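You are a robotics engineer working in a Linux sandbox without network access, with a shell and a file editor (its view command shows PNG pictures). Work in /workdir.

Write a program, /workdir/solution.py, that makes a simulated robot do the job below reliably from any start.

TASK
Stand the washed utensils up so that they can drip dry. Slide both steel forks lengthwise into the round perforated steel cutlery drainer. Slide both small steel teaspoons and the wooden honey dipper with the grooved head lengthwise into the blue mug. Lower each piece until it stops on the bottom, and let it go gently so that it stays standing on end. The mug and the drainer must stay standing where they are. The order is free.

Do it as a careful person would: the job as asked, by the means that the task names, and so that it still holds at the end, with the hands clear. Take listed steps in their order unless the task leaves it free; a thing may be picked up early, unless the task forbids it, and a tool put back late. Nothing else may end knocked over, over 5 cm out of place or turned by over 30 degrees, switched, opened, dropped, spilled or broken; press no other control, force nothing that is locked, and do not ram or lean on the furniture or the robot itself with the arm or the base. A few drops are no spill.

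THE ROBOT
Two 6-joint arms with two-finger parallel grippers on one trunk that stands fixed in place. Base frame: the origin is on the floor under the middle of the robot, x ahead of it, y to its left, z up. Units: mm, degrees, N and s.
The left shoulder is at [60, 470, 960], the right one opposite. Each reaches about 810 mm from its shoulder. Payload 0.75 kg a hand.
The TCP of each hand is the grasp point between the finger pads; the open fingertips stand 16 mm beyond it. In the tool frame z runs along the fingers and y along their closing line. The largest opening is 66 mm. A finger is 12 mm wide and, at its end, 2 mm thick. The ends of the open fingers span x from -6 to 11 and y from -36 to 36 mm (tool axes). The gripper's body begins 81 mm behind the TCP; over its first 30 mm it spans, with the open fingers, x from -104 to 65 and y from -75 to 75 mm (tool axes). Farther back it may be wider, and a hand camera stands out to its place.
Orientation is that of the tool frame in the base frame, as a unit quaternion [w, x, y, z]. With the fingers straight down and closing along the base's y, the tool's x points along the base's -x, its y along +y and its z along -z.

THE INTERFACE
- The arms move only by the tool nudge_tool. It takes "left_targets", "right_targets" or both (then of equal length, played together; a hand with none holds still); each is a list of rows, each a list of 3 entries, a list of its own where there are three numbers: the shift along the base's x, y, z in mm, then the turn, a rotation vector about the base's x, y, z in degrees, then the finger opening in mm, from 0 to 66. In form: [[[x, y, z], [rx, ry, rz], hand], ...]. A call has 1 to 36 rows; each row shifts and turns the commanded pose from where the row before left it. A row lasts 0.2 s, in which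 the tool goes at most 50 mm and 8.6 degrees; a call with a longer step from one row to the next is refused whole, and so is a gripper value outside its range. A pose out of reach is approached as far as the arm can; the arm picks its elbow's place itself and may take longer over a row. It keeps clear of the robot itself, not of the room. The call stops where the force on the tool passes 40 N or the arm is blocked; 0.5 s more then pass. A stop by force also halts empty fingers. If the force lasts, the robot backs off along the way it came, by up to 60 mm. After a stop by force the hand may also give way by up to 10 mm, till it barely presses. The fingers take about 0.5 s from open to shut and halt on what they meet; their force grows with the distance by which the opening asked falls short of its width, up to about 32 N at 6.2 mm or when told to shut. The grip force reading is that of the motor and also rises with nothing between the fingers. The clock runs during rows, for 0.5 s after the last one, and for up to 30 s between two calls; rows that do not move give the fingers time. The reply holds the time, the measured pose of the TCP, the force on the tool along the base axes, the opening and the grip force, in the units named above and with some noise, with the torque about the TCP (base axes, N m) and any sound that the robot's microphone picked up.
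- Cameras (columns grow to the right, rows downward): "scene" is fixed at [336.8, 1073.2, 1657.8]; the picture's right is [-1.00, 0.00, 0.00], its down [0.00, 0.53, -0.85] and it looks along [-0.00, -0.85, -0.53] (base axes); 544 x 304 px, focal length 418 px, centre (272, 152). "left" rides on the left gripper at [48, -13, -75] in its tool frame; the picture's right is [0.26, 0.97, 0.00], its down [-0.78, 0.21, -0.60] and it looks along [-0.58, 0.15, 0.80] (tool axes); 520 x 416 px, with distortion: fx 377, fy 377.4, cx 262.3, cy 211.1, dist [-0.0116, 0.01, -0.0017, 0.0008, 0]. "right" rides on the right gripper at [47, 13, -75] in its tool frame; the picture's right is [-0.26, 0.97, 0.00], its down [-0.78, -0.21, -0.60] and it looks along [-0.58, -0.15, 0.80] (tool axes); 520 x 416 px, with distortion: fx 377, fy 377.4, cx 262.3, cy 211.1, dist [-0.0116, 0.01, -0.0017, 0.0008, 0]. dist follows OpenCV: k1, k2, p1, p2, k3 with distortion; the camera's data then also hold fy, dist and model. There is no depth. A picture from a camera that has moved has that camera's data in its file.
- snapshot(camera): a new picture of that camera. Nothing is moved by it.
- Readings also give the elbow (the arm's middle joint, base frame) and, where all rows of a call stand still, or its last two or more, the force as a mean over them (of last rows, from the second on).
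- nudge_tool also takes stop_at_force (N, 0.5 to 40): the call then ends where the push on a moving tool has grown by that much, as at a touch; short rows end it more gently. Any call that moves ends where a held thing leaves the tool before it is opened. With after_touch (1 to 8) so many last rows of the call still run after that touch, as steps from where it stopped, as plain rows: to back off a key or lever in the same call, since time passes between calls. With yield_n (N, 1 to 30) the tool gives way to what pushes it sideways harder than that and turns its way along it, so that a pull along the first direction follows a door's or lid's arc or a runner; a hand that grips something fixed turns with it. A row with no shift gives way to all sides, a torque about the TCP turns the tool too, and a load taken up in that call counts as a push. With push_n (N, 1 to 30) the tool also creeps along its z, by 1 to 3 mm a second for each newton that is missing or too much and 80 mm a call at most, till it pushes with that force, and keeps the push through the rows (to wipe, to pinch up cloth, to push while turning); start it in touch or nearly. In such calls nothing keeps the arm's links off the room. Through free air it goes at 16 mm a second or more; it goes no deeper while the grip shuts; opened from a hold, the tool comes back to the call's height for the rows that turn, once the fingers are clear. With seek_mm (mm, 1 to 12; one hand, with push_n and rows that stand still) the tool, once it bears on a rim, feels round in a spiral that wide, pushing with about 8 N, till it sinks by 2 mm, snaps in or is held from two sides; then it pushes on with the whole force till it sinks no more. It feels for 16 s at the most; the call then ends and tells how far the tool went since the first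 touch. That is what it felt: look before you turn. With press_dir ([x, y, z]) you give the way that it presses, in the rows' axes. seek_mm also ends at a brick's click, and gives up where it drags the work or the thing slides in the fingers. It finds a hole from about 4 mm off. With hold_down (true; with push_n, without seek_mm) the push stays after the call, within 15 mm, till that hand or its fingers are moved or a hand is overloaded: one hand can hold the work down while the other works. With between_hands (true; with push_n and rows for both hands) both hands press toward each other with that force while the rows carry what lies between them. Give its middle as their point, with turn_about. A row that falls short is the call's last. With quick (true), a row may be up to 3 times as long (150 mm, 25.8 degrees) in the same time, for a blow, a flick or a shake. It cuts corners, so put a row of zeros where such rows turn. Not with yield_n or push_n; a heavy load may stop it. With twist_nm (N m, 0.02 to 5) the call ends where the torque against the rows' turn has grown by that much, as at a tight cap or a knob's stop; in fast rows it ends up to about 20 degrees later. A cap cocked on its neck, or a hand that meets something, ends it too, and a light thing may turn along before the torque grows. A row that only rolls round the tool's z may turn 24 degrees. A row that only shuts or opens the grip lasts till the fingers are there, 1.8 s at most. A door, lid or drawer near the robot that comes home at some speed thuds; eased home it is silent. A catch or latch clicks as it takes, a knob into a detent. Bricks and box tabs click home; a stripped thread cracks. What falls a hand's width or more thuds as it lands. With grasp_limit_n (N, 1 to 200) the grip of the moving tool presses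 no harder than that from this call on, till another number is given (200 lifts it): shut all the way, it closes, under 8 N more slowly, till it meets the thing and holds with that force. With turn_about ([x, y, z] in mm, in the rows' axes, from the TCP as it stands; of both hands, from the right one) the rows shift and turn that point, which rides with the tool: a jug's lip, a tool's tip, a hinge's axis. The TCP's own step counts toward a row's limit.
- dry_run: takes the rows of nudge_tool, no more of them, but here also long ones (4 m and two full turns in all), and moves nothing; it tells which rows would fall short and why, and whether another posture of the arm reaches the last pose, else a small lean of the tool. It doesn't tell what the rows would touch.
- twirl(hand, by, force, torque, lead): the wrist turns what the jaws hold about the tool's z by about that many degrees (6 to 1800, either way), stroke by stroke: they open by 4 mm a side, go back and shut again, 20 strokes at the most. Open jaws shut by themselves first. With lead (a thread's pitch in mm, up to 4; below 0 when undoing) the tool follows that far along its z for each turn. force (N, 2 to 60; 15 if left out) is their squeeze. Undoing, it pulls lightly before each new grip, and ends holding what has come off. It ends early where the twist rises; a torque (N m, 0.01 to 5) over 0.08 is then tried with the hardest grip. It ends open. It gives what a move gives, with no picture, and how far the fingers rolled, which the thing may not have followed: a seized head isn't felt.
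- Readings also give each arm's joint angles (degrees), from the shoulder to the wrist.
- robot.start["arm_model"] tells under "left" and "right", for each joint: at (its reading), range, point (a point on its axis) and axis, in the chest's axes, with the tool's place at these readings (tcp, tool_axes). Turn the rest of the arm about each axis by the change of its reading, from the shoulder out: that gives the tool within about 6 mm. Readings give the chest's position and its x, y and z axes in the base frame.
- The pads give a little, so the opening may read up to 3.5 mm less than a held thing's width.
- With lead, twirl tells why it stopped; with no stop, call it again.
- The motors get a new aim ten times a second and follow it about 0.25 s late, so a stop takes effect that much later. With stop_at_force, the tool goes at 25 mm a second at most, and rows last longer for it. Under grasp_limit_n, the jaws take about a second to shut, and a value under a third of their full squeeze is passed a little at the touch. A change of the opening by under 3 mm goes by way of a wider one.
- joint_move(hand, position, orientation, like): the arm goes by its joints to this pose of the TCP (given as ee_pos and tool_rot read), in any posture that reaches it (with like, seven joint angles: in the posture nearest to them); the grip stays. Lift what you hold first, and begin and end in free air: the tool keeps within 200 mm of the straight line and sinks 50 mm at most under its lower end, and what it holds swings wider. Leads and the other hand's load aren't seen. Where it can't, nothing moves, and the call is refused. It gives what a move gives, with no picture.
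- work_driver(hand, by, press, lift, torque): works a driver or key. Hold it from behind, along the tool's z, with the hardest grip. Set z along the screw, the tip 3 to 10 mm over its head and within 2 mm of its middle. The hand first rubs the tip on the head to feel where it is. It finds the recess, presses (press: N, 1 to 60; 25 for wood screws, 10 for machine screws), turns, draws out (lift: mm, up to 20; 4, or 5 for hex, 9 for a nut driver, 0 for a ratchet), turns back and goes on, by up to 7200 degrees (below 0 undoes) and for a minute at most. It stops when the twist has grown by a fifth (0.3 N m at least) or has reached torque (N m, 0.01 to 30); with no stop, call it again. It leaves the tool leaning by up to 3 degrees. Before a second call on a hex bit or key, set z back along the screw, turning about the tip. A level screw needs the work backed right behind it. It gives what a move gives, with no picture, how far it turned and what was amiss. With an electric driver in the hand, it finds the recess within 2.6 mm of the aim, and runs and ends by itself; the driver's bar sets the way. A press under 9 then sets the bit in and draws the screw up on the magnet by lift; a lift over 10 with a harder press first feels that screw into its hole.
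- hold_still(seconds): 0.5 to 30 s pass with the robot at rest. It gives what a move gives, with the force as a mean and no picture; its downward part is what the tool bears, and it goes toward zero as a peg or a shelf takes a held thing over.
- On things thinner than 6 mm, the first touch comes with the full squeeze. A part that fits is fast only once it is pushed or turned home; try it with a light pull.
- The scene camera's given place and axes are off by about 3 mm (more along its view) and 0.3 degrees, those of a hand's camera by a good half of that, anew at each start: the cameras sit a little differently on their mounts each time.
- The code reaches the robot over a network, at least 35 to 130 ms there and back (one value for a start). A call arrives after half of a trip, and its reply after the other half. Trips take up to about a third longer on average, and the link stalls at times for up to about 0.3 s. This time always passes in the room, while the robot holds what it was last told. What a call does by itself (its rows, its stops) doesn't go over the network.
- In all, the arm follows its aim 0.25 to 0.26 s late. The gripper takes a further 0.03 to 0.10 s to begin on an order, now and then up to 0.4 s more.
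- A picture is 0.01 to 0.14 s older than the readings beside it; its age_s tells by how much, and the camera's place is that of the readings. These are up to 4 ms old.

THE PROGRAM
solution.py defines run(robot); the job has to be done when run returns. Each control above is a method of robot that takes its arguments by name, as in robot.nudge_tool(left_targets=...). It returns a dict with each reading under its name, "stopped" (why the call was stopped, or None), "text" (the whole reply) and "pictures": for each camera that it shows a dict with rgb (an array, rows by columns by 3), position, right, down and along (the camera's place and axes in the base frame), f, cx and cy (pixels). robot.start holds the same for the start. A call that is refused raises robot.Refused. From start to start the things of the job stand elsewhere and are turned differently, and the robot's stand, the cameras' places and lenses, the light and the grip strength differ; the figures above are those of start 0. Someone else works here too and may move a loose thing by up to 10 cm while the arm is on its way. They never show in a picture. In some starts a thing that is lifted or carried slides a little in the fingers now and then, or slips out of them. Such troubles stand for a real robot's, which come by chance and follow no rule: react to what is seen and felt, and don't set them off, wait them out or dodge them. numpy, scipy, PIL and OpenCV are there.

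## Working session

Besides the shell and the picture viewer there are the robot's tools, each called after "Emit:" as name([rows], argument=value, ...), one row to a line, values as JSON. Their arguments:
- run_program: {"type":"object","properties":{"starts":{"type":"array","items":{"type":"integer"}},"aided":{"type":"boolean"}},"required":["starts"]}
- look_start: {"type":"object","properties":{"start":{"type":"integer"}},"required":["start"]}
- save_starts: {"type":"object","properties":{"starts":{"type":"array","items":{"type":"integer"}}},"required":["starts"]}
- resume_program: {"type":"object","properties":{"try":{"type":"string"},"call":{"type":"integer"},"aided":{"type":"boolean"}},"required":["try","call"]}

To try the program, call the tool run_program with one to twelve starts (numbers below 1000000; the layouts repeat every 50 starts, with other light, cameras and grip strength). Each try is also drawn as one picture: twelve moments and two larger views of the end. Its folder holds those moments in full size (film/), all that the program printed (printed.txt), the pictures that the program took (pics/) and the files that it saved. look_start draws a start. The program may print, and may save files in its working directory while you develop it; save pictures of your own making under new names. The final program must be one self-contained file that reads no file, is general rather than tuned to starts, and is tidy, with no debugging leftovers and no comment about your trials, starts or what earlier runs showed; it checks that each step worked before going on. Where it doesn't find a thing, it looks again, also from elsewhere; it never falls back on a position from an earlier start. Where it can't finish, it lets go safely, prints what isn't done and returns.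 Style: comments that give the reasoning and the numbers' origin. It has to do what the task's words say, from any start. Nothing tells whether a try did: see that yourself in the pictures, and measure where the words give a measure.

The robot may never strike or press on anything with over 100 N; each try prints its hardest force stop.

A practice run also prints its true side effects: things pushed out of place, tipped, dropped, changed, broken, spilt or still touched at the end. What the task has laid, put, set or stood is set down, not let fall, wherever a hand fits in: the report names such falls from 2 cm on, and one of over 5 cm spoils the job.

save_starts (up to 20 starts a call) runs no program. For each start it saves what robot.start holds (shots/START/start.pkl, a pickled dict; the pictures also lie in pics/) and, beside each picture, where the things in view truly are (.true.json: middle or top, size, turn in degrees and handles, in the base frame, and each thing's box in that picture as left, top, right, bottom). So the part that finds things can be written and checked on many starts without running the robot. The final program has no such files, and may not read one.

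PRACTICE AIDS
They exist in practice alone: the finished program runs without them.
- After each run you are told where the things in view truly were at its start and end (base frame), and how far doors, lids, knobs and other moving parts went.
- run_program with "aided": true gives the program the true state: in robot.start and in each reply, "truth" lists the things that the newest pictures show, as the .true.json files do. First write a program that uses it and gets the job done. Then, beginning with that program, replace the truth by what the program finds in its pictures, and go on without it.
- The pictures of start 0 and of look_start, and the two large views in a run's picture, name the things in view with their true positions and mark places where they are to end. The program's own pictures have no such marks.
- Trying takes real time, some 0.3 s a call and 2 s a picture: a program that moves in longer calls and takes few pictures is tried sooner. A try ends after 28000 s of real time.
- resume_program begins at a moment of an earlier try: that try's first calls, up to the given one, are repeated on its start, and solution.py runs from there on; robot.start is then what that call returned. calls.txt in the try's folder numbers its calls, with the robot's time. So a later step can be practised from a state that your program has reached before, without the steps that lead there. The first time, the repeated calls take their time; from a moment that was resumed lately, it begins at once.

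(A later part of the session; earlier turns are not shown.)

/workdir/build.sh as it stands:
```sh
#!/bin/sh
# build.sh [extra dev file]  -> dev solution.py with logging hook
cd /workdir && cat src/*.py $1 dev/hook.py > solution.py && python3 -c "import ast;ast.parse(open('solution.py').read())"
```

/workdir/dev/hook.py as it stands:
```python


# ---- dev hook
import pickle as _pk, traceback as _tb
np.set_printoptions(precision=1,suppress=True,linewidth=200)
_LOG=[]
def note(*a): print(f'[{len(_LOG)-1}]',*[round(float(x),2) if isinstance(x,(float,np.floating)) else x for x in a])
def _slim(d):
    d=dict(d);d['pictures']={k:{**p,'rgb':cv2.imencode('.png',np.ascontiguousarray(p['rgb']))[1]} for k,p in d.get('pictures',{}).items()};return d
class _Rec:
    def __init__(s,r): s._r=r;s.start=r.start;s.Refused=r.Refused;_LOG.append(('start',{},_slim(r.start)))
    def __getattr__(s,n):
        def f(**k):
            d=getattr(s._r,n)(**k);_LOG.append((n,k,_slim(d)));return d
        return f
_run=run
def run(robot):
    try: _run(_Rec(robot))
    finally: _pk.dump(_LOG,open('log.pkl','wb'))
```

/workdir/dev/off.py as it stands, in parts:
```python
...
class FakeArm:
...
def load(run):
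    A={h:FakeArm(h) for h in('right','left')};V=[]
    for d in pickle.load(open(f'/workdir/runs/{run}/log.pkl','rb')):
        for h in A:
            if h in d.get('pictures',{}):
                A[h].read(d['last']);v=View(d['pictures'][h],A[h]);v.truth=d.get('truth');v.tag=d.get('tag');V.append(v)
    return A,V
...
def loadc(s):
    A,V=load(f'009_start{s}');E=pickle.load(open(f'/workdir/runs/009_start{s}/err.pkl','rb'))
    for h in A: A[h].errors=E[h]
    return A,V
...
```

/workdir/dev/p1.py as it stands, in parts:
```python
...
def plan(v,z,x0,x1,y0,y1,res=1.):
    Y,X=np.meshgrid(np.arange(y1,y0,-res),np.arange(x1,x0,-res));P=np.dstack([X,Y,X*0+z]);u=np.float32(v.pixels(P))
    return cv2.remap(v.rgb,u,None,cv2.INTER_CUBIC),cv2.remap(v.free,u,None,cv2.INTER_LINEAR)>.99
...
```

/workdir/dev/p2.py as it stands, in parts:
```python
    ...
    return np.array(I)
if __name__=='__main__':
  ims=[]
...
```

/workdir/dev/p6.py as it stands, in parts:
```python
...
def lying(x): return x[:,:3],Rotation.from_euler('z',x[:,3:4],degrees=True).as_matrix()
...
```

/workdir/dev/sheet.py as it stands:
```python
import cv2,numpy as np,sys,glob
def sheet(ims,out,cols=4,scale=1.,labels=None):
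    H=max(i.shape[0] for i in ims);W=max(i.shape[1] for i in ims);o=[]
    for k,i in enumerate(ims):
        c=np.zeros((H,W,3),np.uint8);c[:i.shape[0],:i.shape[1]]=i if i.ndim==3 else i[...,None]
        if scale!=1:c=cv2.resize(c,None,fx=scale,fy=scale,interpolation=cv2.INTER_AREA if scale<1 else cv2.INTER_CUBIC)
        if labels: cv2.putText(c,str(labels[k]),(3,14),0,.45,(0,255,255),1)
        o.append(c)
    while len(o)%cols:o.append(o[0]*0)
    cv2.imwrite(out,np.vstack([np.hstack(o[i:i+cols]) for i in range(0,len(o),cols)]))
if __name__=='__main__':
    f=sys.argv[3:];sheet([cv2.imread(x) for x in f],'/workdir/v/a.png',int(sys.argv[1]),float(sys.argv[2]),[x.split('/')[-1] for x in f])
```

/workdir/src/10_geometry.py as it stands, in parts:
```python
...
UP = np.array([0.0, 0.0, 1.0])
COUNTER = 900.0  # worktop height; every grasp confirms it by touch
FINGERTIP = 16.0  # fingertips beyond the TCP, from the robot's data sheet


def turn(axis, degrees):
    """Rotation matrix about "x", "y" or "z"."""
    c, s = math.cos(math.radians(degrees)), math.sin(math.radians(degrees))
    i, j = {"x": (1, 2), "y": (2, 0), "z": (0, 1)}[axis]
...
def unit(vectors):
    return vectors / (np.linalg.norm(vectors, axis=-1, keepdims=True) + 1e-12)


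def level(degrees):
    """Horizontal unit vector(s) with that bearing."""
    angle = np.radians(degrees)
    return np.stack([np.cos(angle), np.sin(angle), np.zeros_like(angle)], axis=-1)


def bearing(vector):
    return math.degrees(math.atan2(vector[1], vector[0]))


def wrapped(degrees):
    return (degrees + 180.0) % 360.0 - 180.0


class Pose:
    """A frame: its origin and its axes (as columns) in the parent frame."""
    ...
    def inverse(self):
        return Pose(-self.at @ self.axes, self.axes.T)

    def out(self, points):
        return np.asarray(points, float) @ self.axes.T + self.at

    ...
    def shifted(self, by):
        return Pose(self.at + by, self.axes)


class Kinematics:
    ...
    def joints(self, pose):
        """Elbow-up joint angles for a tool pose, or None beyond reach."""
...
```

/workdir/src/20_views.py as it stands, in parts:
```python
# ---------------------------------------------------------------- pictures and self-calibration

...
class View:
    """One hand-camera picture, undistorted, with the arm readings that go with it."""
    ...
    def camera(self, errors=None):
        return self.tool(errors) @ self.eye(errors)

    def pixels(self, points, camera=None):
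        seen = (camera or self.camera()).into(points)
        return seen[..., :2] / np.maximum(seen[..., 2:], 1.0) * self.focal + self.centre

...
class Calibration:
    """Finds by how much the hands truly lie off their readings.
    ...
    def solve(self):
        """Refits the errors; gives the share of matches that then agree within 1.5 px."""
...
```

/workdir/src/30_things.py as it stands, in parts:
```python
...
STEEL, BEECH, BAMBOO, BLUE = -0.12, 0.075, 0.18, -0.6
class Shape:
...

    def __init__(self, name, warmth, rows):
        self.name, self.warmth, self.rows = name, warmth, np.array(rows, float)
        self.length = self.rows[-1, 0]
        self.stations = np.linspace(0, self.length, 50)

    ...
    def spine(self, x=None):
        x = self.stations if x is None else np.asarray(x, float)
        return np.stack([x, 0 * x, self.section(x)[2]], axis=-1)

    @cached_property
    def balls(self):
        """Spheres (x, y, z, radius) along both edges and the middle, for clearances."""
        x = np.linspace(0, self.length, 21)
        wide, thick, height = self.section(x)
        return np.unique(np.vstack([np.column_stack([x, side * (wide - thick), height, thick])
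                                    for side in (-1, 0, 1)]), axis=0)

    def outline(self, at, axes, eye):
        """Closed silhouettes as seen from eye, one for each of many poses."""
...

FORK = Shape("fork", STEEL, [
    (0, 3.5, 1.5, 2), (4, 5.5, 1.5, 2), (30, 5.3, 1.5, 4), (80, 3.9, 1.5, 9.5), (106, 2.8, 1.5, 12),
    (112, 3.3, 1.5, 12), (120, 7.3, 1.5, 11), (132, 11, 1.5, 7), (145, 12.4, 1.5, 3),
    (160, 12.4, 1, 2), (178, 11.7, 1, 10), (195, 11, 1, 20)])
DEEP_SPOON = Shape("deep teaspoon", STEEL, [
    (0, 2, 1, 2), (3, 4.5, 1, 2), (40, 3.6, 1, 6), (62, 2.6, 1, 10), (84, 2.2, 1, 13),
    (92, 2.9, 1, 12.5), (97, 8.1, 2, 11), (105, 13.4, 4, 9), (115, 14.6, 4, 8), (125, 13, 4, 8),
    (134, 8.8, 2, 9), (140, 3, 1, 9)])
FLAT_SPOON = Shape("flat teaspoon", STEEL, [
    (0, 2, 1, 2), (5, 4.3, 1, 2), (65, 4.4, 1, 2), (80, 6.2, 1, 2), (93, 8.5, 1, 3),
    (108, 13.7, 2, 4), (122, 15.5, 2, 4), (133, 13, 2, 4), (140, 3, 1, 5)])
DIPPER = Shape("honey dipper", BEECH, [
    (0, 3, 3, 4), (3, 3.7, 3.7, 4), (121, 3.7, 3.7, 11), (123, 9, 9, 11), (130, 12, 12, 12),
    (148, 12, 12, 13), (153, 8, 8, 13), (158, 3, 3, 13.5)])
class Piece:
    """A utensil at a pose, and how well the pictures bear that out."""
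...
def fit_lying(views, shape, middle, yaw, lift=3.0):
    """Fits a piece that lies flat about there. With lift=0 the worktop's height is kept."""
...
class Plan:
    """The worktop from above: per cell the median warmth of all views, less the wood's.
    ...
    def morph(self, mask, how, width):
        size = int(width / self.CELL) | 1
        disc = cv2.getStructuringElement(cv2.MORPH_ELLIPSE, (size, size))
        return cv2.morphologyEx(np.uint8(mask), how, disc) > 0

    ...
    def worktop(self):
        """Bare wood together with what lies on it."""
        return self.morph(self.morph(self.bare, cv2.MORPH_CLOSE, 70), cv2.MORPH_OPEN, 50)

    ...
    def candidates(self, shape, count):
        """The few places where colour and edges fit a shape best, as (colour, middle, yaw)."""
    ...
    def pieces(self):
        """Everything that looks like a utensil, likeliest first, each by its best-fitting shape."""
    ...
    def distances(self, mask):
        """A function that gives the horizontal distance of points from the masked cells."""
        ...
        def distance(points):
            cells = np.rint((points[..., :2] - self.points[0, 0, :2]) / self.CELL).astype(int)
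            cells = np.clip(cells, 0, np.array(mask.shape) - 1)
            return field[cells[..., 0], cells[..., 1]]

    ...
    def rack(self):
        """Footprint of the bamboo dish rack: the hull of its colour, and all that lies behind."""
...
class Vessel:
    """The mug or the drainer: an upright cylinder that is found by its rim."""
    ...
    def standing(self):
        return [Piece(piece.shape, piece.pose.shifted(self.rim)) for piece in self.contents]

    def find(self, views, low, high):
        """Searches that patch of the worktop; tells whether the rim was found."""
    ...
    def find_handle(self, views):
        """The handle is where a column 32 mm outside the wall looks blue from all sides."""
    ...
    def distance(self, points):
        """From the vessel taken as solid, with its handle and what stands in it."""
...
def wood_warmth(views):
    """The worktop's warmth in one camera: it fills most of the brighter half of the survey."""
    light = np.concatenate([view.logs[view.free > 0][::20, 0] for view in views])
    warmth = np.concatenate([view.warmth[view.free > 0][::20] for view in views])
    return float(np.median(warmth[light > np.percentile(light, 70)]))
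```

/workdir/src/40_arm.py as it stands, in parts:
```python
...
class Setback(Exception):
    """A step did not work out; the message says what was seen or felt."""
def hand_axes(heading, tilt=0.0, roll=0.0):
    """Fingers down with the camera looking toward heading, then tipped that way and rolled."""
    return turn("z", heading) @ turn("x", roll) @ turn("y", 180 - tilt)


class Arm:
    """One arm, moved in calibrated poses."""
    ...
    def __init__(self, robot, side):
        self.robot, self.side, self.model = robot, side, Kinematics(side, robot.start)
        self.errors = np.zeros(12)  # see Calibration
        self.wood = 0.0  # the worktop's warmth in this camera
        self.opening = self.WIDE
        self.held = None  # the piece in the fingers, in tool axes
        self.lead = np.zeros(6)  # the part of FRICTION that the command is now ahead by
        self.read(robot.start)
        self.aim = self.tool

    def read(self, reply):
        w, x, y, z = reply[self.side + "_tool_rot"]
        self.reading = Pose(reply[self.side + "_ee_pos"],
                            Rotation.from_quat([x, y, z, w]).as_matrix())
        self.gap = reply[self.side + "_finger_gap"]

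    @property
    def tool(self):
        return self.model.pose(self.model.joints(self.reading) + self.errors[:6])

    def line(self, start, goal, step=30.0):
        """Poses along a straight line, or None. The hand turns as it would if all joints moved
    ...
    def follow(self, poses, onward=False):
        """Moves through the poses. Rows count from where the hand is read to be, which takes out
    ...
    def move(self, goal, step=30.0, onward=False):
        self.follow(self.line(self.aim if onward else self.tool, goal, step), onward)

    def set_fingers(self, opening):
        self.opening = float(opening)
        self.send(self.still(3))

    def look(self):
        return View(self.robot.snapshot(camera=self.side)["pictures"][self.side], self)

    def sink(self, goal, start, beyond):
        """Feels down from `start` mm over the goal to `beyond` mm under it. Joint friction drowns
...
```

```bash
cd /workdir && cat > src/50_room.py <<'E'


# ---------------------------------------------------------------- planning

class Room:
    """What stands on the worktop, and hand poses and routes that keep clear of it."""

    RACK_TOP = COUNTER + 400  # the rack with plates standing in its upper tier

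    def __init__(self, arms, vessels, plan):
        self.arms, self.vessels = arms, vessels
        self.from_rack = plan.distances(plan.rack())
        self.off_worktop = plan.distances(plan.morph(plan.worktop, cv2.MORPH_CLOSE, 150))

    def clearance(self, arm, pose, opening, into=None):
        """Least distance of the arm and its load from anything but the worktop. The vessel
        `into` is not counted against the load."""
        body = arm.balls(pose, opening)
        balls = body if arm.held is None else np.vstack([body, arm.held.moved(pose).balls()[::3]])
        at, radius = balls[:, :3], balls[:, 3]
        gaps = [np.maximum(self.from_rack(at), at[:, 2] - self.RACK_TOP) - radius,
                (at[:, 2] - COUNTER - radius)[radius > 20]]
        for vessel in self.vessels:
            gaps.append((vessel.distance(at) - radius)[:len(body if vessel is into else balls)])
        for other in self.arms:
            if other is not arm:
                gaps.append((cdist(at, other.body[:, :3]) - other.body[:, 3]).min(axis=1) - radius - 25)
        return min(gap.min() for gap in gaps)

    def route(self, arm, goal):
        """The cheapest of some detours, up and back toward the robot, that is clear; or None."""
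        start, opening = arm.tool, arm.opening if arm.held is None else arm.gap
        direct = arm.line(start, goal)
        if direct is None:
            return None
        need = min(12.0, *(self.clearance(arm, end, opening) - 3 for end in (start, goal)))
        room = min(4.0, *(arm.model.room(end) - 1 for end in (start, goal)))
        paths = [direct]
        for rise, back, (first, second) in itertools.product(
                (-60, 0, 60, 130), (0, 70, 150), ((0, 1), (0, 2), (1, 2), (2, 2), (0, 0))):
            turns = start.axes, direct[len(direct) // 2].axes, goal.axes
            height = max(start.at[2], goal.at[2]) + rise
            stops = [start] + [Pose([end.at[0] - back, end.at[1], max(height, end.at[2])], turns[k])
                               for end, k in ((start, first), (goal, second))] + [goal]
            legs = [arm.line(a, b) for a, b in zip(stops, stops[1:])]
            if all(legs):
                paths.append(sum(legs, []))
        best, least = None, math.inf
        for path in sorted(paths, key=len):
            cost, last = 0.0, arm.model.joints(start)
            for pose in path:
                q = arm.model.joints(pose)
                if arm.model.room(pose) < room or np.abs(q - last).max() > 25:
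                    break
                clearance, last = self.clearance(arm, pose, opening), q
                cost += 1 + (max(0, 30 - clearance) / 10) ** 2
                if arm.held is not None:
                    # A piece that slips out must land where it can be picked up again.
                    load = arm.held.moved(pose)
                    clearance = min(clearance, load.spine[:, 2].min() - COUNTER - 12)
                    cost += np.clip(self.off_worktop(load.middle) + 70, 0, 150) / 20
                if clearance < need or cost >= least:
                    break
            else:
                best, least = path, cost
        return best

    def grasp(self, arm, piece):
        """The hand over a handle's end, fingertips on the worktop; None if there is no room.

        Upright fingers bear along the handle and hold it rigidly; tipped ones pinch it at a
        corner, so the hand leans only as far as its body needs to clear its neighbours."""
        shape, yaw = piece.shape, bearing(piece.pose.axes[:, 0])
        best, least = None, math.inf
        for x, tilt, roll in itertools.product(shape.grips, (0, -5, 5, -10), range(-24, 25, 4)):
            axes = hand_axes(yaw, tilt, roll)
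            grip = piece.pose.out(shape.spine(x))
            tips = grip - axes[:, 2] * shape.spine(x)[2] / axes[2, 2]
            pose = Pose(tips - FINGERTIP * axes[:, 2], axes)
            way = [pose.shifted(height * UP) for height in (0, HOVER)]
            if min(map(arm.model.room, way)) < 5:
                continue
            clearance = min(self.clearance(arm, step, PICK_OPENING) for step in way)
            cost = ((tilt / 4) ** 2 + (roll / 10) ** 2 + abs(x - shape.grips[0]) / 10
                    + (max(0, 16 - clearance) / 3) ** 2)
            if clearance > 4 and cost < least:
                best, least, told = pose, cost, (x, tilt, roll, clearance)
        note("grasp", shape.name, *(told if best else ["none"]))
        return best

    def outlooks(self, arm, point, distance):
        """Hand poses whose camera looks at a point from above, the nearest in posture first."""
        here, poses = arm.model.joints(arm.tool), []
        for heading, tilt, roll in itertools.product(range(0, 360, 20), (-15, -35, -55), (-15, 0, 15)):
            axes = hand_axes(heading, tilt, roll)
            pose = Pose(point - axes @ arm.eye.out([0, -0.15 * distance, distance]), axes)
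            if arm.model.room(pose) > 8 and self.clearance(arm, pose, arm.WIDE) > 30:
                poses.append(pose)
        return sorted(poses, key=lambda pose: np.linalg.norm(arm.model.joints(pose) - here))

    def stance(self, arm, vessel):
        """The hand pose that has the held piece's head on the vessel's bottom; or None.

        The piece leans toward the rim that it will rest on, away from the hand, and the whole
        way down to there is clear of the wall and of the pieces already standing."""
        held, stances = arm.held, []
        tip, chord = held.spine[-1], unit(held.spine[0] - held.spine[-1])
        in_hand = frame(chord, np.array([0.0, 0.0, 1.0]))
        balls = held.balls()
        others = np.vstack([piece.balls() for piece in vessel.contents] + [[500, 0, 0, 0]])
        feet = [radius * level(turned) for radius in np.arange(4, vessel.inside - 10, 6)
                for turned in np.arange(0, 360, 360 / round(radius))]
        for heading, aside, lean in itertools.product(range(-90, 91, 15), (-60, -30, 0, 30, 60), (10, 18)):
            upright = math.cos(math.radians(lean)) * UP + math.sin(math.radians(lean)) * level(heading + aside)
            axes = frame(upright, level(heading)) @ in_hand.T
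            middle = Pose(vessel.rim - vessel.depth * UP - axes @ tip, axes)
            if min(arm.model.room(middle.shifted(z * UP)) for z in (0, vessel.depth + ENTRY)) < 9:
                continue
            body = (balls[:, :3] - tip) @ axes.T - vessel.depth * UP
            # Coming down, each part passes everything that is above its final place.
            over = np.maximum(body[:, None, 2] - others[:, 2], 0)
            for foot in feet:
                flat = body[:, :2] + foot[:2]
                wall = (vessel.inside - np.linalg.norm(flat, axis=1) - balls[:, 3])[body[:, 2] < 3].min()
                apart = (np.hypot(cdist(flat, others[:, :2]), over) - others[:, 3] - balls[:, 3:]).min()
                at_rim = np.linalg.norm((foot + upright * vessel.depth / upright[2])[:2])
                cost = ((max(0, 7 - wall) / 2) ** 2 + (max(0, 10 - apart) / 4) ** 2
                        + (vessel.inside - at_rim) / 15 + (aside / 60) ** 2 / 2
                        - foot @ level(heading + aside) / 15)
                if wall > 2:
                    stances.append((cost, middle.shifted(foot), (heading, aside, lean, foot, wall, apart)))
        best, least = None, math.inf
        for cost, pose, told in sorted(stances, key=lambda stance: stance[0])[:1500]:
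            if cost >= least:
                break
            way = [pose.shifted(z * UP) for z in (0, 30, vessel.depth + ENTRY)]
            way.append(pose.shifted(-40 * pose.axes[:, 2]))
            room = min(map(arm.model.room, way))
            if room < 6:
                continue
            clearance = min(self.clearance(arm, step, RELEASE_OPENING, vessel) for step in way)
            cost += (max(0, 18 - clearance) / 6) ** 2 + max(0, 20 - room) / 20
            if cost < least:
                best, least, said = pose, cost, told + (clearance, room)
        note("stance", *(said if best else ["none"]))
        return best
E
python3 - <<'E'
p='/workdir/src/10_geometry.py';s=open(p).read()
s=s.replace('''def wrapped(''','''def frame(x, toward):
    """Axes with that x, and with z as near to `toward` as can be."""
    y = unit(np.cross(toward, x))
    return np.column_stack([x, y, np.cross(x, y)])


def wrapped(''')
s=s.replace('''data sheet
''','''data sheet
HOVER = 50.0  # fingertips over a piece for the close look: all of a fork is then in the picture
ENTRY = 30.0  # a hanging piece's head over the rim before it goes in
PICK_OPENING = 30.0  # 9 mm to spare each side of the widest handle, yet fits between two forks
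RELEASE_OPENING = 24.0
''',1)
open(p,'w').write(s)
p='/workdir/src/30_things.py';s=open(p).read()
s=s.replace('''    def __init__(self, name, warmth, rows):
        self.name, self.warmth, self.rows = name, warmth, np.array(rows, float)
''','''    def __init__(self, name, warmth, grips, rows):
        self.name, self.warmth, self.rows = name, warmth, np.array(rows, float)
        self.grips = grips  # x of grips that keep the fingers over the rim, the best first
''')
s=s.replace('"fork", STEEL, [','"fork", STEEL, (20, 12, 30, 38), [').replace('spoon", STEEL, [','spoon", STEEL, (14, 20, 26), [').replace('BEECH, [\n','BEECH, (22, 14, 32, 42), [\n')
s=s.replace('''    def balls(self):
        return np.column_stack([self.pose''','''    def moved(self, by):
        return Piece(self.shape, by @ self.pose, self.score)

    def balls(self):
        return np.column_stack([self.pose''')
open(p,'w').write(s)
p='/workdir/src/40_arm.py';s=open(p).read()
s=s.replace('''        self.aim = self.tool

    def read''','''        self.aim = self.tool
        self.eye = View(robot.start["pictures"][side], self).eye()

    def read''')
s=s.replace('''_finger_gap"]
''','''_finger_gap"]
        self.body = self.balls(self.tool, self.gap)
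''')
open(p,'w').write(s)
E
cat > src/60_job.py <<'E'


# ---------------------------------------------------------------- the job

# A sweep of each camera over its half of the worktop, 200 mm or more above it and short of the
# rack. The wrist turns widely so that all joint offsets show. Rows: x, y, z, heading, tilt, roll.
SURVEY = {
    "right": [(290, -250, 1130, 0, -12, 0), (300, -310, 1120, 50, -8, 0),
              (330, -330, 1100, 90, -12, 0), (350, -260, 1150, -45, -15, 0),
              (370, -250, 1180, -90, -25, 8), (480, -320, 1180, -120, -40, 5),
              (520, -290, 1230, -130, -55, 5), (410, -240, 1210, -115, -60, 10),
              (320, -110, 1200, -105, -50, 15)],
    "left": [(270, 230, 1130, 0, -12, 0), (270, 260, 1120, -50, -10, 0),
             (300, 280, 1100, -90, -15, 0), (290, 220, 1150, 45, -15, 0),
             (300, 220, 1180, 90, -25, -18), (300, 150, 1180, 105, -40, -18),
             (300, 50, 1200, 105, -50, -15), (300, 60, 1220, 100, -45, -35),
             (300, 0, 1220, 100, -60, -20)]}
PARKED = {"right": (300, -400, 1170, -100, -30, 0), "left": (300, 350, 1170, 100, -30, 0)}
REACH = np.array([150.0, -540.0]), np.array([750.0, 420.0])  # the corners of what is searched


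def listed(row):
    return Pose(row[:3], hand_axes(*row[3:]))


class Job:
    def __init__(self, robot):
        self.right, self.left = self.arms = [Arm(robot, "right"), Arm(robot, "left")]
        self.mug = Vessel("mug", radius=39, wall=3, height=95, depth=88)
        self.drainer = Vessel("drainer", radius=57, wall=3, height=135, depth=132)
        self.vessels = [self.mug, self.drainer]

    def survey(self):
        calibration = Calibration(self.arms)
        self.left.move(Pose([250, 350, 1150], hand_axes(0)))
        for arm in self.arms:
            for row in SURVEY[arm.side]:
                arm.move(listed(row), step=40)
                calibration.add(arm.look())
            arm.move(listed(PARKED[arm.side]), step=40)
        note("calibration", calibration.solve(), self.right.errors, self.left.errors)
        views = {arm: [view for view in calibration.views if view.arm is arm] for arm in self.arms}
        for arm in self.arms:
            arm.wood = wood_warmth(views[arm])
        self.mug.find(calibration.views, *REACH)
        self.mug.find_handle(calibration.views)
        self.drainer.find(views[self.right], *REACH)
        self.room = Room(self.arms, self.vessels, Plan(calibration.views, *REACH, self.vessels))
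        self.lying = {arm: Plan(views[arm], *REACH, self.vessels).pieces() for arm in self.arms}

    def travel(self, arm, goal):
        arm.follow(self.room.route(arm, goal))

    def look_at(self, arm, point, distance, count):
        views = []
        arm.opening = arm.WIDE
        for _ in range(count):
            for pose in self.room.outlooks(arm, point, distance):
                eye = (pose @ arm.eye).at
                if all(np.linalg.norm(eye - view.camera().at) > 0.3 * distance for view in views):
                    path = self.room.route(arm, pose)
                    if path:
                        arm.follow(path)
                        views.append(arm.look())
                        break
        return views

    def pick(self, arm, piece):
        arm.opening = PICK_OPENING
        grasp = self.room.grasp(arm, piece)
        if grasp is None:
            raise Setback("no room")
        self.travel(arm, grasp.shifted(HOVER * UP))
        views = []
        for height in (22, 11):
            views.append(arm.look())
            old = piece
            piece = fit_lying(views, piece.shape, piece.pose.out([piece.shape.length / 2, 0, 0]),
                              bearing(piece.pose.axes[:, 0]), lift=0.0)
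            note("refit", piece.score, piece.pose.at - old.pose.at)
            grasp = piece.pose @ old.pose.inverse() @ grasp
            arm.move(grasp.shifted(height * UP), step=10)
        touch = arm.sink(grasp, 11, 20)
        arm.set_fingers(0)
        held = piece.moved(arm.tool.inverse())
        note("gap", arm.gap, "held", held.pose.at, held.spine[-1])
        arm.held = piece.moved(grasp.inverse())
        arm.look()
        arm.move(arm.aim.shifted(70 * UP), step=12, onward=True)
        note("lifted", arm.gap)
        arm.look()

    def place(self, arm, vessel):
        stance = self.room.stance(arm, vessel)
        back = -45 * unit(stance.axes[:, 2] * [1, 1, 0])
        self.travel(arm, stance.shifted((vessel.depth + ENTRY + 30) * UP + back))
        views = [arm.look()]
        arm.move(stance.shifted((vessel.depth + ENTRY + 30) * UP), step=15)
        views.append(arm.look())
        old = vessel.rim
        vessel.find(views, old - 120, old + 120)
        note("rim moved", vessel.rim - old, "gap", arm.gap)
        stance = stance.shifted(vessel.rim - old)
        for height in (vessel.depth + 25, vessel.depth + 10, 40, 12):
            arm.move(stance.shifted(height * UP), step=8)
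            note("in", height, arm.tool.out(arm.held.spine[-1]) - stance.out(arm.held.spine[-1]))
        arm.look()
        arm.sink(stance, 12, 18)
        arm.look()
        for opening in (arm.gap + 4, RELEASE_OPENING):
            arm.set_fingers(opening)
        vessel.contents.append(arm.held.moved(arm.tool.shifted(-vessel.rim)))
        arm.held = None
        arm.move(arm.tool.shifted(-45 * arm.tool.axes[:, 2] + 10 * UP), step=8)
        arm.move(arm.tool.shifted(60 * UP))
        self.look_at(arm, vessel.rim, 190, 2)

    def work(self):
        self.survey()
        for arm, shape, vessel in ((self.right, FORK, self.drainer), (self.right, FORK, self.drainer), (self.right, DIPPER, self.mug),
                                   (self.left, DEEP_SPOON, self.mug), (self.left, FLAT_SPOON, self.mug)):
            piece = next(piece for piece in self.lying[arm] if piece.shape is shape)
            self.lying[arm].remove(piece)
            note("=====", shape.name, piece.middle)
            try:
                self.pick(arm, piece)
                self.place(arm, vessel)
            except Setback as why:
                note("SETBACK", why)
                arm.look()
                arm.held = None
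            if shape is DIPPER:
                self.travel(arm, listed(PARKED[arm.side]))


def run(robot):
    Job(robot).work()
E
./build.sh
```

```text
(no output)
```

Emit:
run_program(starts=[0], aided=true)

```text
start 0: the program crashed; ended at 199 s after 137 calls; force stops 1, the hardest at 40 N; side effects: none; picture: runs/010_start0/film.png
truly, at the start (base frame, mm): fork middle [345.0, -230.0, 911.0], turned -90.0 degrees; fork middle [402.0, -210.0, 911.0], turned 83.0 degrees; teaspoon middle [312.0, 252.0, 907.0], turned 90.0 degrees; mug top [334.0, 21.0, 907.0], turned -85.0 degrees; small spoon middle [409.0, 284.0, 902.0], turned 0.0 degrees; honey dipper middle [469.0, -178.0, 909.0], turned 0.0 degrees; mug middle [336.0, 3.0, 947.0], turned -85.0 degrees; black plate middle [519.0, 71.0, 1168.0], turned -80.0 degrees; drinking glass middle [555.0, -3.0, 1034.0], turned -89.0 degrees; drinking glass middle [591.0, 163.0, 1034.0], turned -10.0 degrees; deep bowl middle [620.0, 88.0, 1158.0], turned -77.0 degrees; drinking glass middle [623.0, 9.0, 1034.0], turned -69.0 degrees; cutlery drainer middle [610.0, -129.0, 967.0], turned -72.0 degrees; bamboo dish rack middle [651.0, 94.0, 1021.0], turned -80.0 degrees; drinking glass middle [692.0, 22.0, 1034.0], turned -51.0 degrees; dish cloth middle [617.0, -264.0, 910.0], its own corners [[516.0, -220.0, 903.0], [524.0, -317.0, 912.0], [714.0, -280.0, 919.0], [712.0, -234.0, 903.0]], 39% lying open
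truly, at the end (base frame, mm): fork middle [619.0, -127.0, 982.0], turned -164.0 degrees; fork middle [402.0, -210.0, 911.0], turned 83.0 degrees; teaspoon middle [312.0, 252.0, 907.0], turned 90.0 degrees; mug top [334.0, 21.0, 907.0], turned -85.0 degrees; small spoon middle [409.0, 284.0, 902.0], turned 0.0 degrees; honey dipper middle [363.0, 19.0, 985.0], turned -99.0 degrees; black plate middle [519.0, 71.0, 1168.0], turned -80.0 degrees; drinking glass middle [591.0, 163.0, 1034.0], turned -10.0 degrees; mug middle [336.0, 3.0, 947.0], turned -85.0 degrees; deep bowl middle [620.0, 88.0, 1158.0], turned -77.0 degrees; dish cloth middle [617.0, -264.0, 910.0], its own corners [[516.0, -220.0, 903.0], [524.0, -317.0, 912.0], [714.0, -280.0, 919.0], [712.0, -234.0, 903.0]], 39% lying open; tap spout middle [699.0, -606.0, 1189.0], turned to 0.0 degrees (shut -15.0, open 50.0)
truly, parts that move: tap spout turns from -15 (shut) to 50 (open) degrees: 0 at the start, 0 to 0 on the way, 0 at the end
[39] calibration 0.46 [ 1.5 -0.4  0.2 -2.7 -1.8  1.1  0.2 -0.2  2.2  0.4 -0.  -0. ] [-1.5  0.1 -0.5  2.9  1.6  0.4  0.5  3.4  0.5  0.3 -0.2 -0.2]
[39] rim mug [335.9  23.1 998. ] [0.56, 0.0, 0.27]
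[39] rim drainer [ 612.3 -124.1 1038.5] [0.57, 0.17, 0.0]
[39] ===== fork [ 347.8 -229.9  907.3]
[39] grasp fork 20 0 0 28.87
[41] refit 0.44 [ 0.  -2.4  0. ]
[43] refit 0.47 [ 0.  -0.1  0. ]
[50] sink [11.   8.5  6.5  3.6  3.5  3.4  3.5] [ 1.3 -0.7  3.5]
[51] gap 10.6 held [20.4  0.3 19.4] [-174.6   -1.3   -0.9]
[53] lifted 10.6
[54] stance 60 30 10 [-25.2  12.1   0. ] 5.75 507.9 16.21 23.28
[58] rim drainer [ 637.3  -34.1 1035. ] [0.0, 0.0, 0.0]
[58] rim moved [0. 0. 0.] gap 10.6
[59] in 157 [  1.4  -0.  148.5]
[60] in 142 [ -1.3   0.3 142.3]
[61] in 40 [-5.  -1.8 48.1]
[62] in 12 [ 0.   0.1 11.3]
[71] sink [11.3  8.5  6.8  4.4  2.3 -1.4 -1.4 -1.6 -1.8] [-0.2 -1.2 -1.8]
[80] ===== fork [ 404.8 -206.5  907.9]
[80] grasp fork 20 0 0 86.45
[82] refit 0.37 [0.4 1.2 0. ]
[84] refit 0.4 [0.2 0.  0. ]
[91] sink [11.   8.7  6.2  3.5  2.1  2.1  2.2] [ 0.6 -0.8  2.2]
[92] SETBACK the right arm was stopped: stopped in row 1 (right hand): the force on the tool passed its limit at 40 N (the readings are from after the stop); the commanded pose is now the measured one
[93] ===== honey dipper [ 470.8 -174.9  911.3]
[93] grasp honey dipper 22 0 0 23.12
[95] refit 0.41 [-0.5 -1.5  0. ]
[97] refit 0.41 [-0.  -0.3  0. ]
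[105] sink [11.1  7.5  4.4  3.9  1.2  1.1  1.1  1. ] [-1.5  0.2  1. ]
[106] gap 6.6 held [20.5  2.6 17.5] [-137.3    1.5    1.7]
[108] lifted 6.6
[109] stance 0 0 10 [10.  0.  0.] 6.95 463.88 22.58 34.95
[114] rim mug [335.9  23.  995. ] [0.0, 0.0, 0.0]
[114] rim moved [0. 0. 0.] gap 6.6
[115] in 113 [  0.1  -1.5 114. ]
[116] in 98 [ -0.5   0.2 101. ]
[117] in 40 [-1.5 -1.6 44. ]
[118] in 12 [ 0.8 -1.6 12.5]
[126] sink [12.5  9.9  7.2  5.2  2.5  1.6  1.6  1.5] [ 0.9 -1.8  1.5]
Traceback (most recent call last):
  File "solution.py", line 1034, in run
    try: _run(_Rec(robot))
         ~~~~^^^^^^^^^^^^^
  File "solution.py", line 1016, in run
    Job(robot).work()
    ~~~~~~~~~~~~~~~^^
  File "solution.py", line 1001, in work
    piece = next(piece for piece in self.lying[arm] if piece.shape is shape)
StopIteration
```

View /workdir/runs/010_start0/film.png

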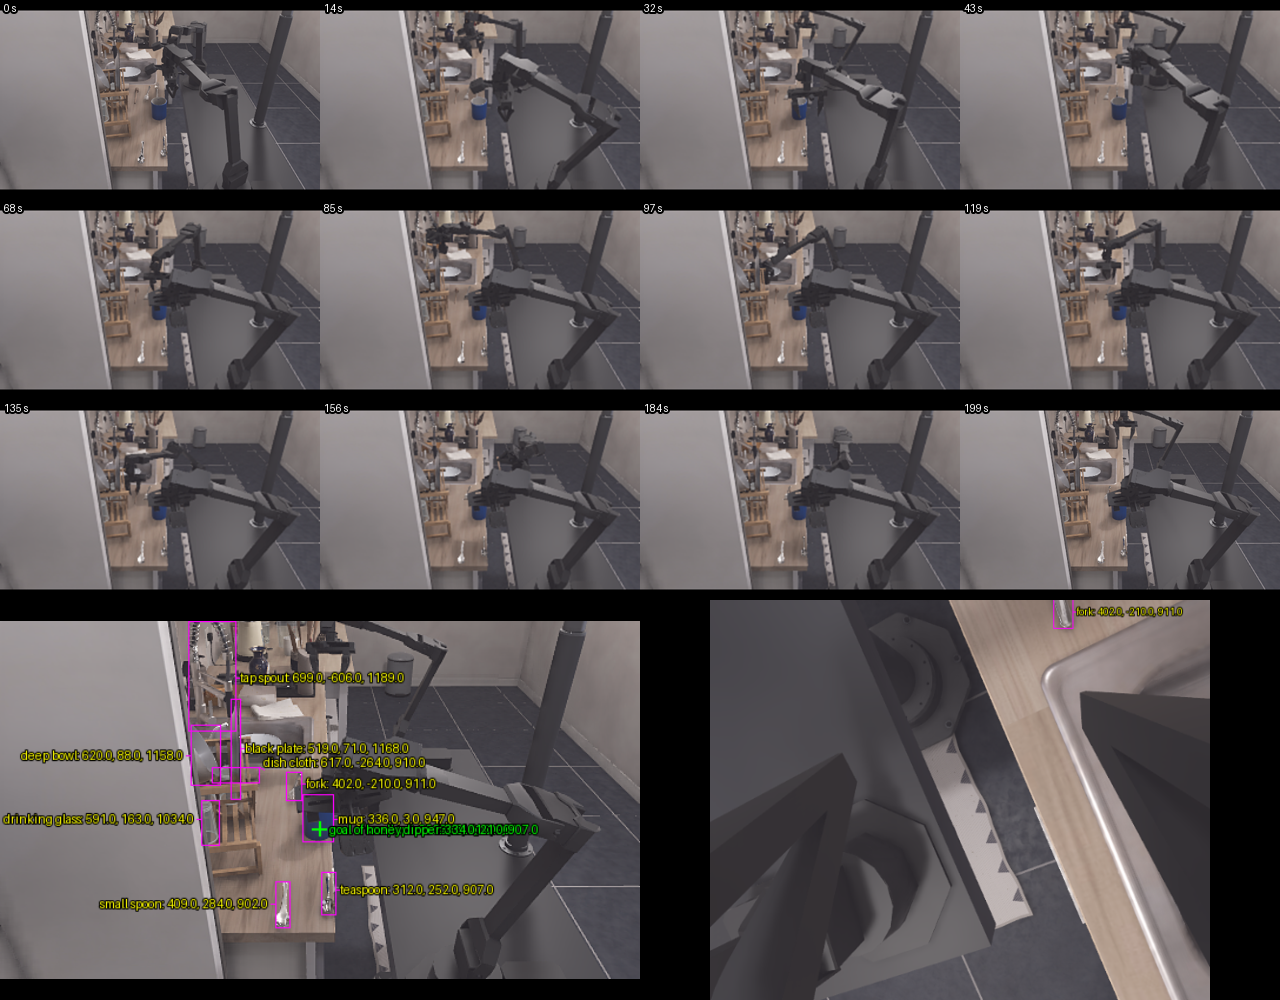

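```bash
cd /workdir/runs/010_start0/pics && ls *.png | tail -32 | tr '\n' ' '; python3 /workdir/dev/sheet.py 4 0.7 054_r*.png 056_r*.png 058_r*.png 072_r*.png 078_r*.png 080_r*.png 093_r*.png 109_r*.png 112_r*.png 114_r*.png 127_r*.png 133_r*.png
```

```text
026_left.png 028_left.png 031_left.png 033_left.png 036_left.png 038_left.png 041_left.png 043_left.png 045_left.png 050_right.png 052_right.png 062_right.png 065_right.png 067_right.png 070_right.png 076_right.png 086_right.png 094_right.png 096_right.png 099_right.png 101_right.png 111_right.png 114_right.png 116_right.png 127_right.png 129_right.png 133_right.png 135_right.png 141_right.png 150_right.png 157_right.png 159_right.png [ WARN:0@0.009] global loadsave.cpp:275 findDecoder imread_('054_r*.png'): can't open/read file: check file path/integrity
[ WARN:0@0.009] global loadsave.cpp:275 findDecoder imread_('056_r*.png'): can't open/read file: check file path/integrity
[ WARN:0@0.009] global loadsave.cpp:275 findDecoder imread_('058_r*.png'): can't open/read file: check file path/integrity
[ WARN:0@0.009] global loadsave.cpp:275 findDecoder imread_('072_r*.png'): can't open/read file: check file path/integrity
[ WARN:0@0.009] global loadsave.cpp:275 findDecoder imread_('078_r*.png'): can't open/read file: check file path/integrity
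[ WARN:0@0.009] global loadsave.cpp:275 findDecoder imread_('080_r*.png'): can't open/read file: check file path/integrity
[ WARN:0@0.009] global loadsave.cpp:275 findDecoder imread_('093_r*.png'): can't open/read file: check file path/integrity
[ WARN:0@0.009] global loadsave.cpp:275 findDecoder imread_('109_r*.png'): can't open/read file: check file path/integrity
[ WARN:0@0.009] global loadsave.cpp:275 findDecoder imread_('112_r*.png'): can't open/read file: check file path/integrity
Traceback (most recent call last):
  File "/workdir/dev/sheet.py", line 12, in <module>
    f=sys.argv[3:];sheet([cv2.imread(x) for x in f],'/workdir/v/a.png',int(sys.argv[1]),float(sys.argv[2]),[x.split('/')[-1] for x in f])
                   ~~~~~^^^^^^^^^^^^^^^^^^^^^^^^^^^^^^^^^^^^^^^^^^^^^^^^^^^^^^^^^^^^^^^^^^^^^^^^^^^^^^^^^^^^^^^^^^^^^^^^^^^^^^^^^^^^^^^^^
  File "/workdir/dev/sheet.py", line 3, in sheet
    H=max(i.shape[0] for i in ims);W=max(i.shape[1] for i in ims);o=[]
  File "/workdir/dev/sheet.py", line 3, in <genexpr>
    H=max(i.shape[0] for i in ims);W=max(i.shape[1] for i in ims);o=[]
          ^^^^^^^
AttributeError: 'NoneType' object has no attribute 'shape'
```

View /workdir/v/a.png

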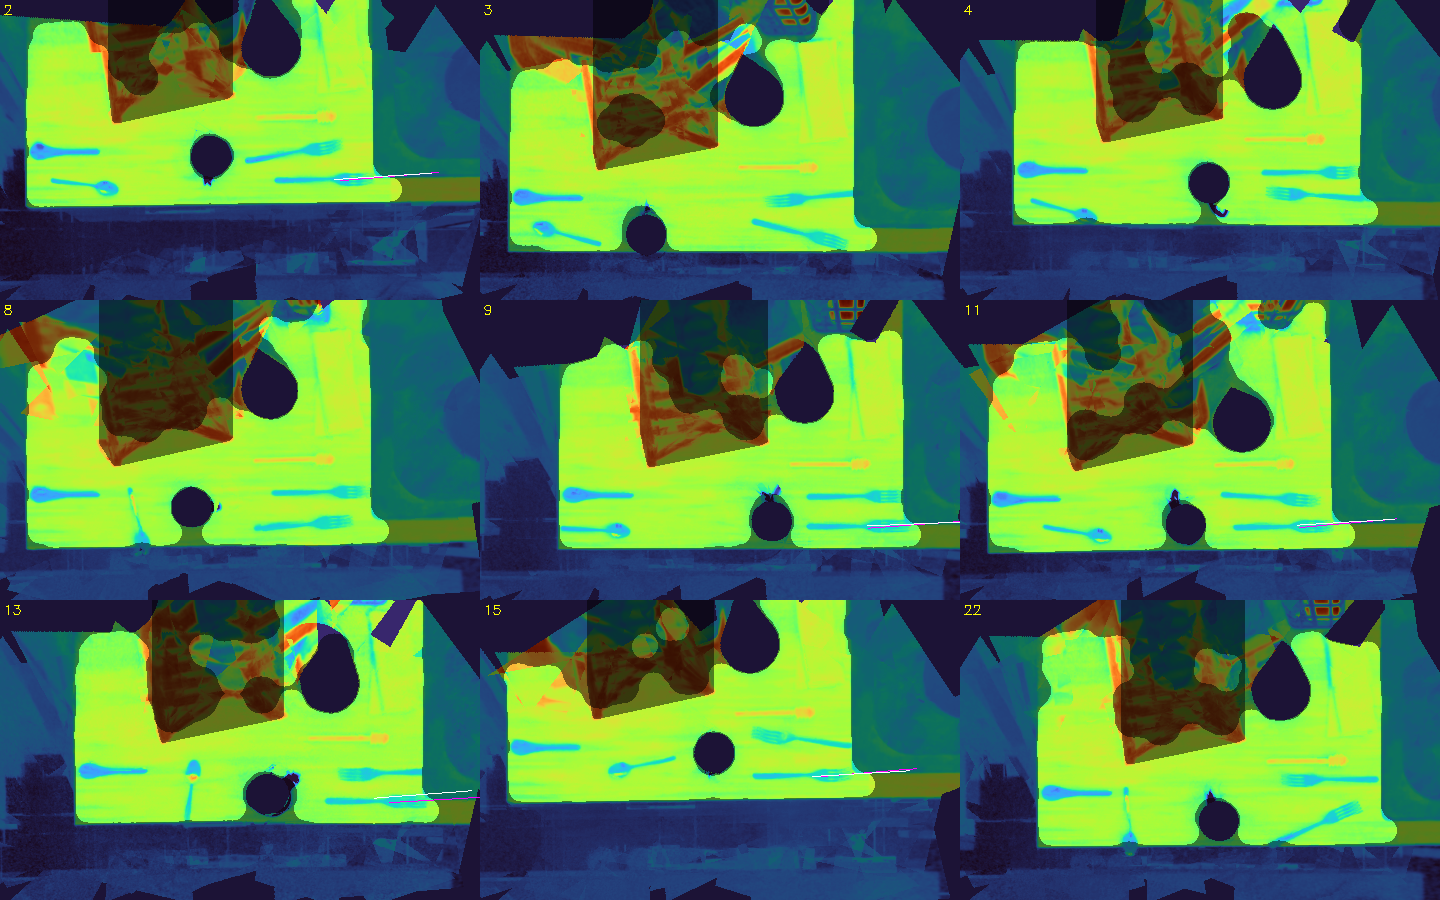

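```bash
cd /workdir && cat > dev/rp.py <<'E'
"logs of dev builds: L=log('010_start0'); arms,views=rebuild(run) gives {index:View} with the run's calibration"
from off import *
import off,re,os
def rundir(r): return sorted(glob.glob(f'/workdir/runs/{r}'.replace(':','_start')))[-1]
def log(r):
    L=pickle.load(open(rundir(r)+'/log.pkl','rb'))
    for n,k,d in L:
        for p in d['pictures'].values(): p['rgb']=cv2.imdecode(p['rgb'],1)
    return L
def rebuild(r):
    L=log(r);A={h:FakeArm(h) for h in('right','left')};V={}
    for i,(n,k,d) in enumerate(L):
        if n=='snapshot':
            if k['camera'] in A: v=V[i]=View(d['pictures'][k['camera']],A[k['camera']]);v.truth=d.get('truth');v.i=i
        else:
            for a in A.values(): a.read(d)
    S=list(V.values())[:sum(map(len,SURVEY.values()))];f=rundir(r)+'/err.pkl'
    if not os.path.exists(f):
        C=Calibration(list(A.values()))
        for v in S: C.add(v)
        C.solve();pickle.dump({h:A[h].errors for h in A},open(f,'wb'))
    for h,e in pickle.load(open(f,'rb')).items(): A[h].errors=e;A[h].wood=wood_warmth([v for v in S if v.arm is A[h]])
    return A,V
def draw(v,im,P,c=(0,255,0),closed=True): cv2.polylines(im,[np.int32(np.clip(v.pixels(P),-9e3,9e3)*8)],closed,c,1,cv2.LINE_AA,3)
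def drawp(v,im,p,c=(0,255,0)): draw(v,im,p.shape.outline(p.pose.at[None],p.pose.axes[None],v.camera().at)[0],c)
def bgr(v): return v.rgb[...,::-1].copy()
if __name__=='__main__':
    L=log(sys.argv[1]);I=[]
    for a in sys.argv[4:]:
        a=[int(x) for x in a.split('-')];I+=[i for i in range(a[0],min(len(L),a[-1]+1)) if L[i][0]=='snapshot']
    sheet([list(L[i][2]['pictures'].values())[0]['rgb'][...,::-1] for i in I],'/workdir/v/a.png',int(sys.argv[2]),float(sys.argv[3]),I)
E
python3 dev/rp.py 010:0 4 .7 54-58 63 77-80 109-114 119 130-140
```

```text
(no output)
```

View /workdir/v/a.png

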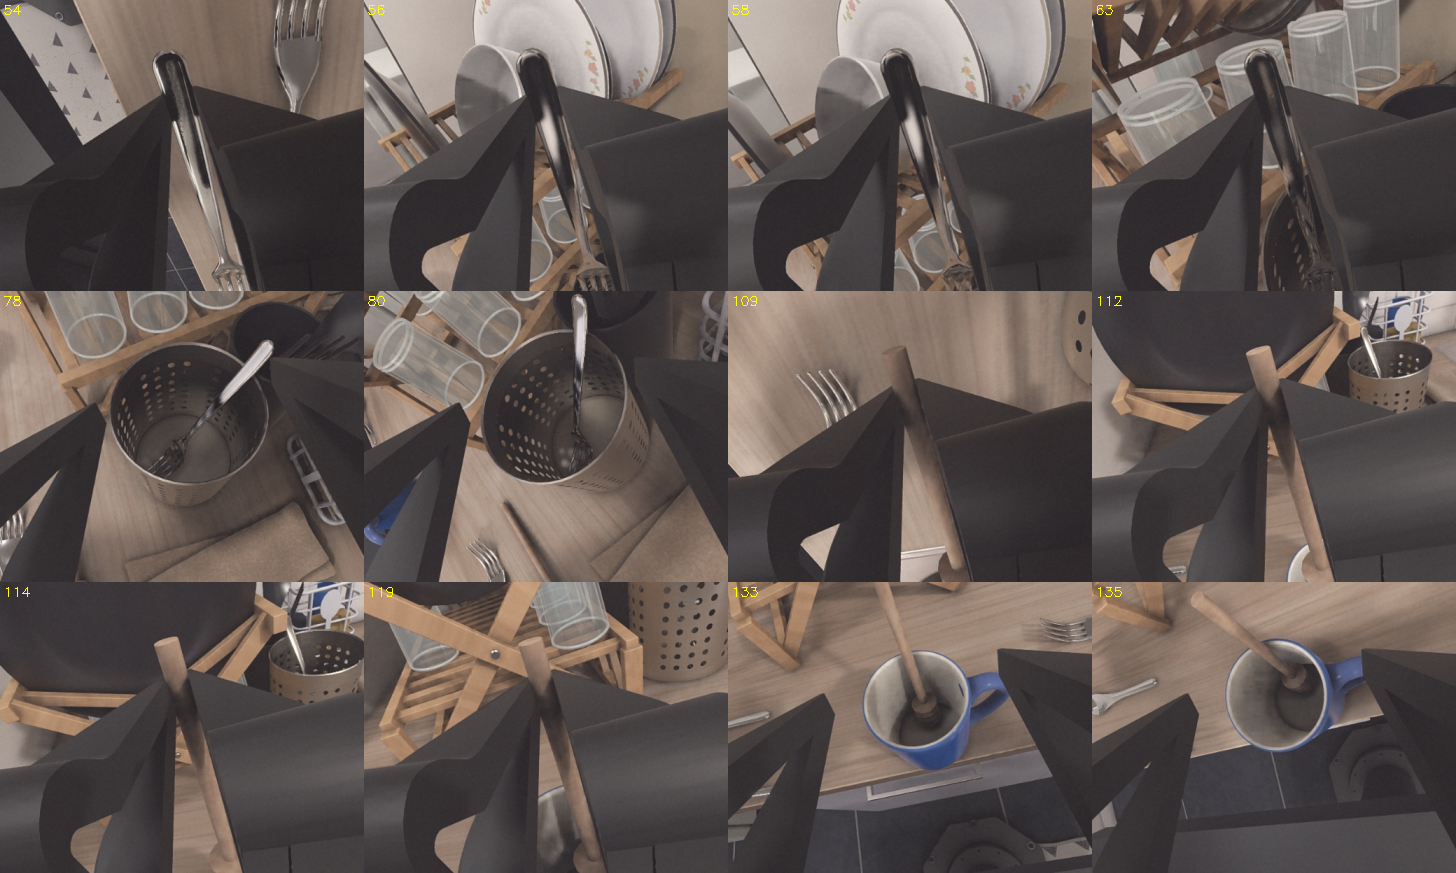

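```bash
cd /workdir/dev && python3 - <<'E'
from rp import *
L=log('010:0')
for i in list(range(47,53))+list(range(87,93))+list(range(103,107)):
    n,k,d=L[i]
    if n!='snapshot': print(i,d['right_contact_force'],d['right_finger_gap'],d['right_ee_pos'])
A,V=rebuild('010:0');W=[v for v in list(V.values())[9:18]]
P=Plan(W,*REACH,[])
for c,m,y in P.candidates(DEEP_SPOON,7): p=fit_lying(W,DEEP_SPOON,m,y);print(round(c,2),m,y,round(p.score,2),p.pose.at)
print([(p.shape.name,round(p.score,2),p.middle) for p in P.pieces()])
im=cv2.applyColorMap(np.uint8(np.clip(P.warmth*400+128,0,255)),cv2.COLORMAP_TURBO);im[~P.worktop]//=2;cv2.imwrite('/workdir/v/b.png',im[::-1,::-1])
E
```

```text
47 [2.2, 1.8, 6.7] 29.9 [344.8, -161.1, 917.5]
48 [2.1, 1.5, 11.2] 29.7 [345.1, -161.2, 917.4]
49 [4.5, 5.0, 17.2] 29.5 [345.3, -161.2, 917.3]
50 [3.6, 3.9, 21.1] 30.6 [346.2, -161.3, 917.3]
51 [3.4, 3.0, 19.6] 10.6 [344.7, -160.9, 917.2]
87 [2.4, 0.7, 6.2] 29.9 [392.8, -286.4, 921.0]
88 [2.4, 1.8, 5.7] 29.9 [392.9, -286.4, 918.3]
89 [4.3, 1.3, 12.5] 29.7 [392.9, -286.4, 916.9]
90 [5.8, 2.3, 17.6] 29.5 [393.2, -286.5, 916.8]
91 [5.3, 3.2, 20.2] 30.6 [393.8, -287.0, 916.9]
92 [-2.1, -1.7, -0.7] 19.8 [393.8, -286.9, 917.0]
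103 [16.3, 11.8, 11.4] 29.5 [467.1, -126.5, 917.2]
104 [15.8, 10.9, 12.9] 29.5 [467.1, -126.6, 917.1]
105 [5.8, 4.4, 10.9] 30.1 [467.5, -126.8, 917.0]
106 [4.8, 4.0, 10.9] 6.6 [466.4, -125.7, 917.2]
0.62 [406. 288. 900.] 88.0 0.36 [407.5 216.9 897. ]
0.69 [ 350. -230.  900.] 272.0 0.38 [ 347.  -154.9  901.6]
0.68 [ 406. -212.  900.] 84.0 0.4 [ 402.6 -284.8  891.9]
-0.02 [ 474. -182.  900.] 272.0 0.41 [ 472.3 -116.4  903.7]
0.26 [ 348. -160.  900.] 92.0 0.35 [ 349.6 -235.2  902.2]
0.41 [ 354. -344.  900.] 96.0 0.3 [ 357.4 -414.2  907.5]
0.52 [ 408. -118.  900.] 272.0 0.2 [417.4 -42.2 896. ]
[('fork', np.float64(0.54), array([ 349.6, -232.8,  904.5])), ('honey dipper', np.float64(0.44), array([ 473. , -178.5,  908.3])), ('flat teaspoon', np.float64(0.45), array([406.9, 287.1, 902. ])), ('fork', np.float64(0.4), array([ 405.4, -207.4,  908.7])), ('flat teaspoon', np.float64(0.29), array([ 410.8, -215.5,  893.6]))]
```

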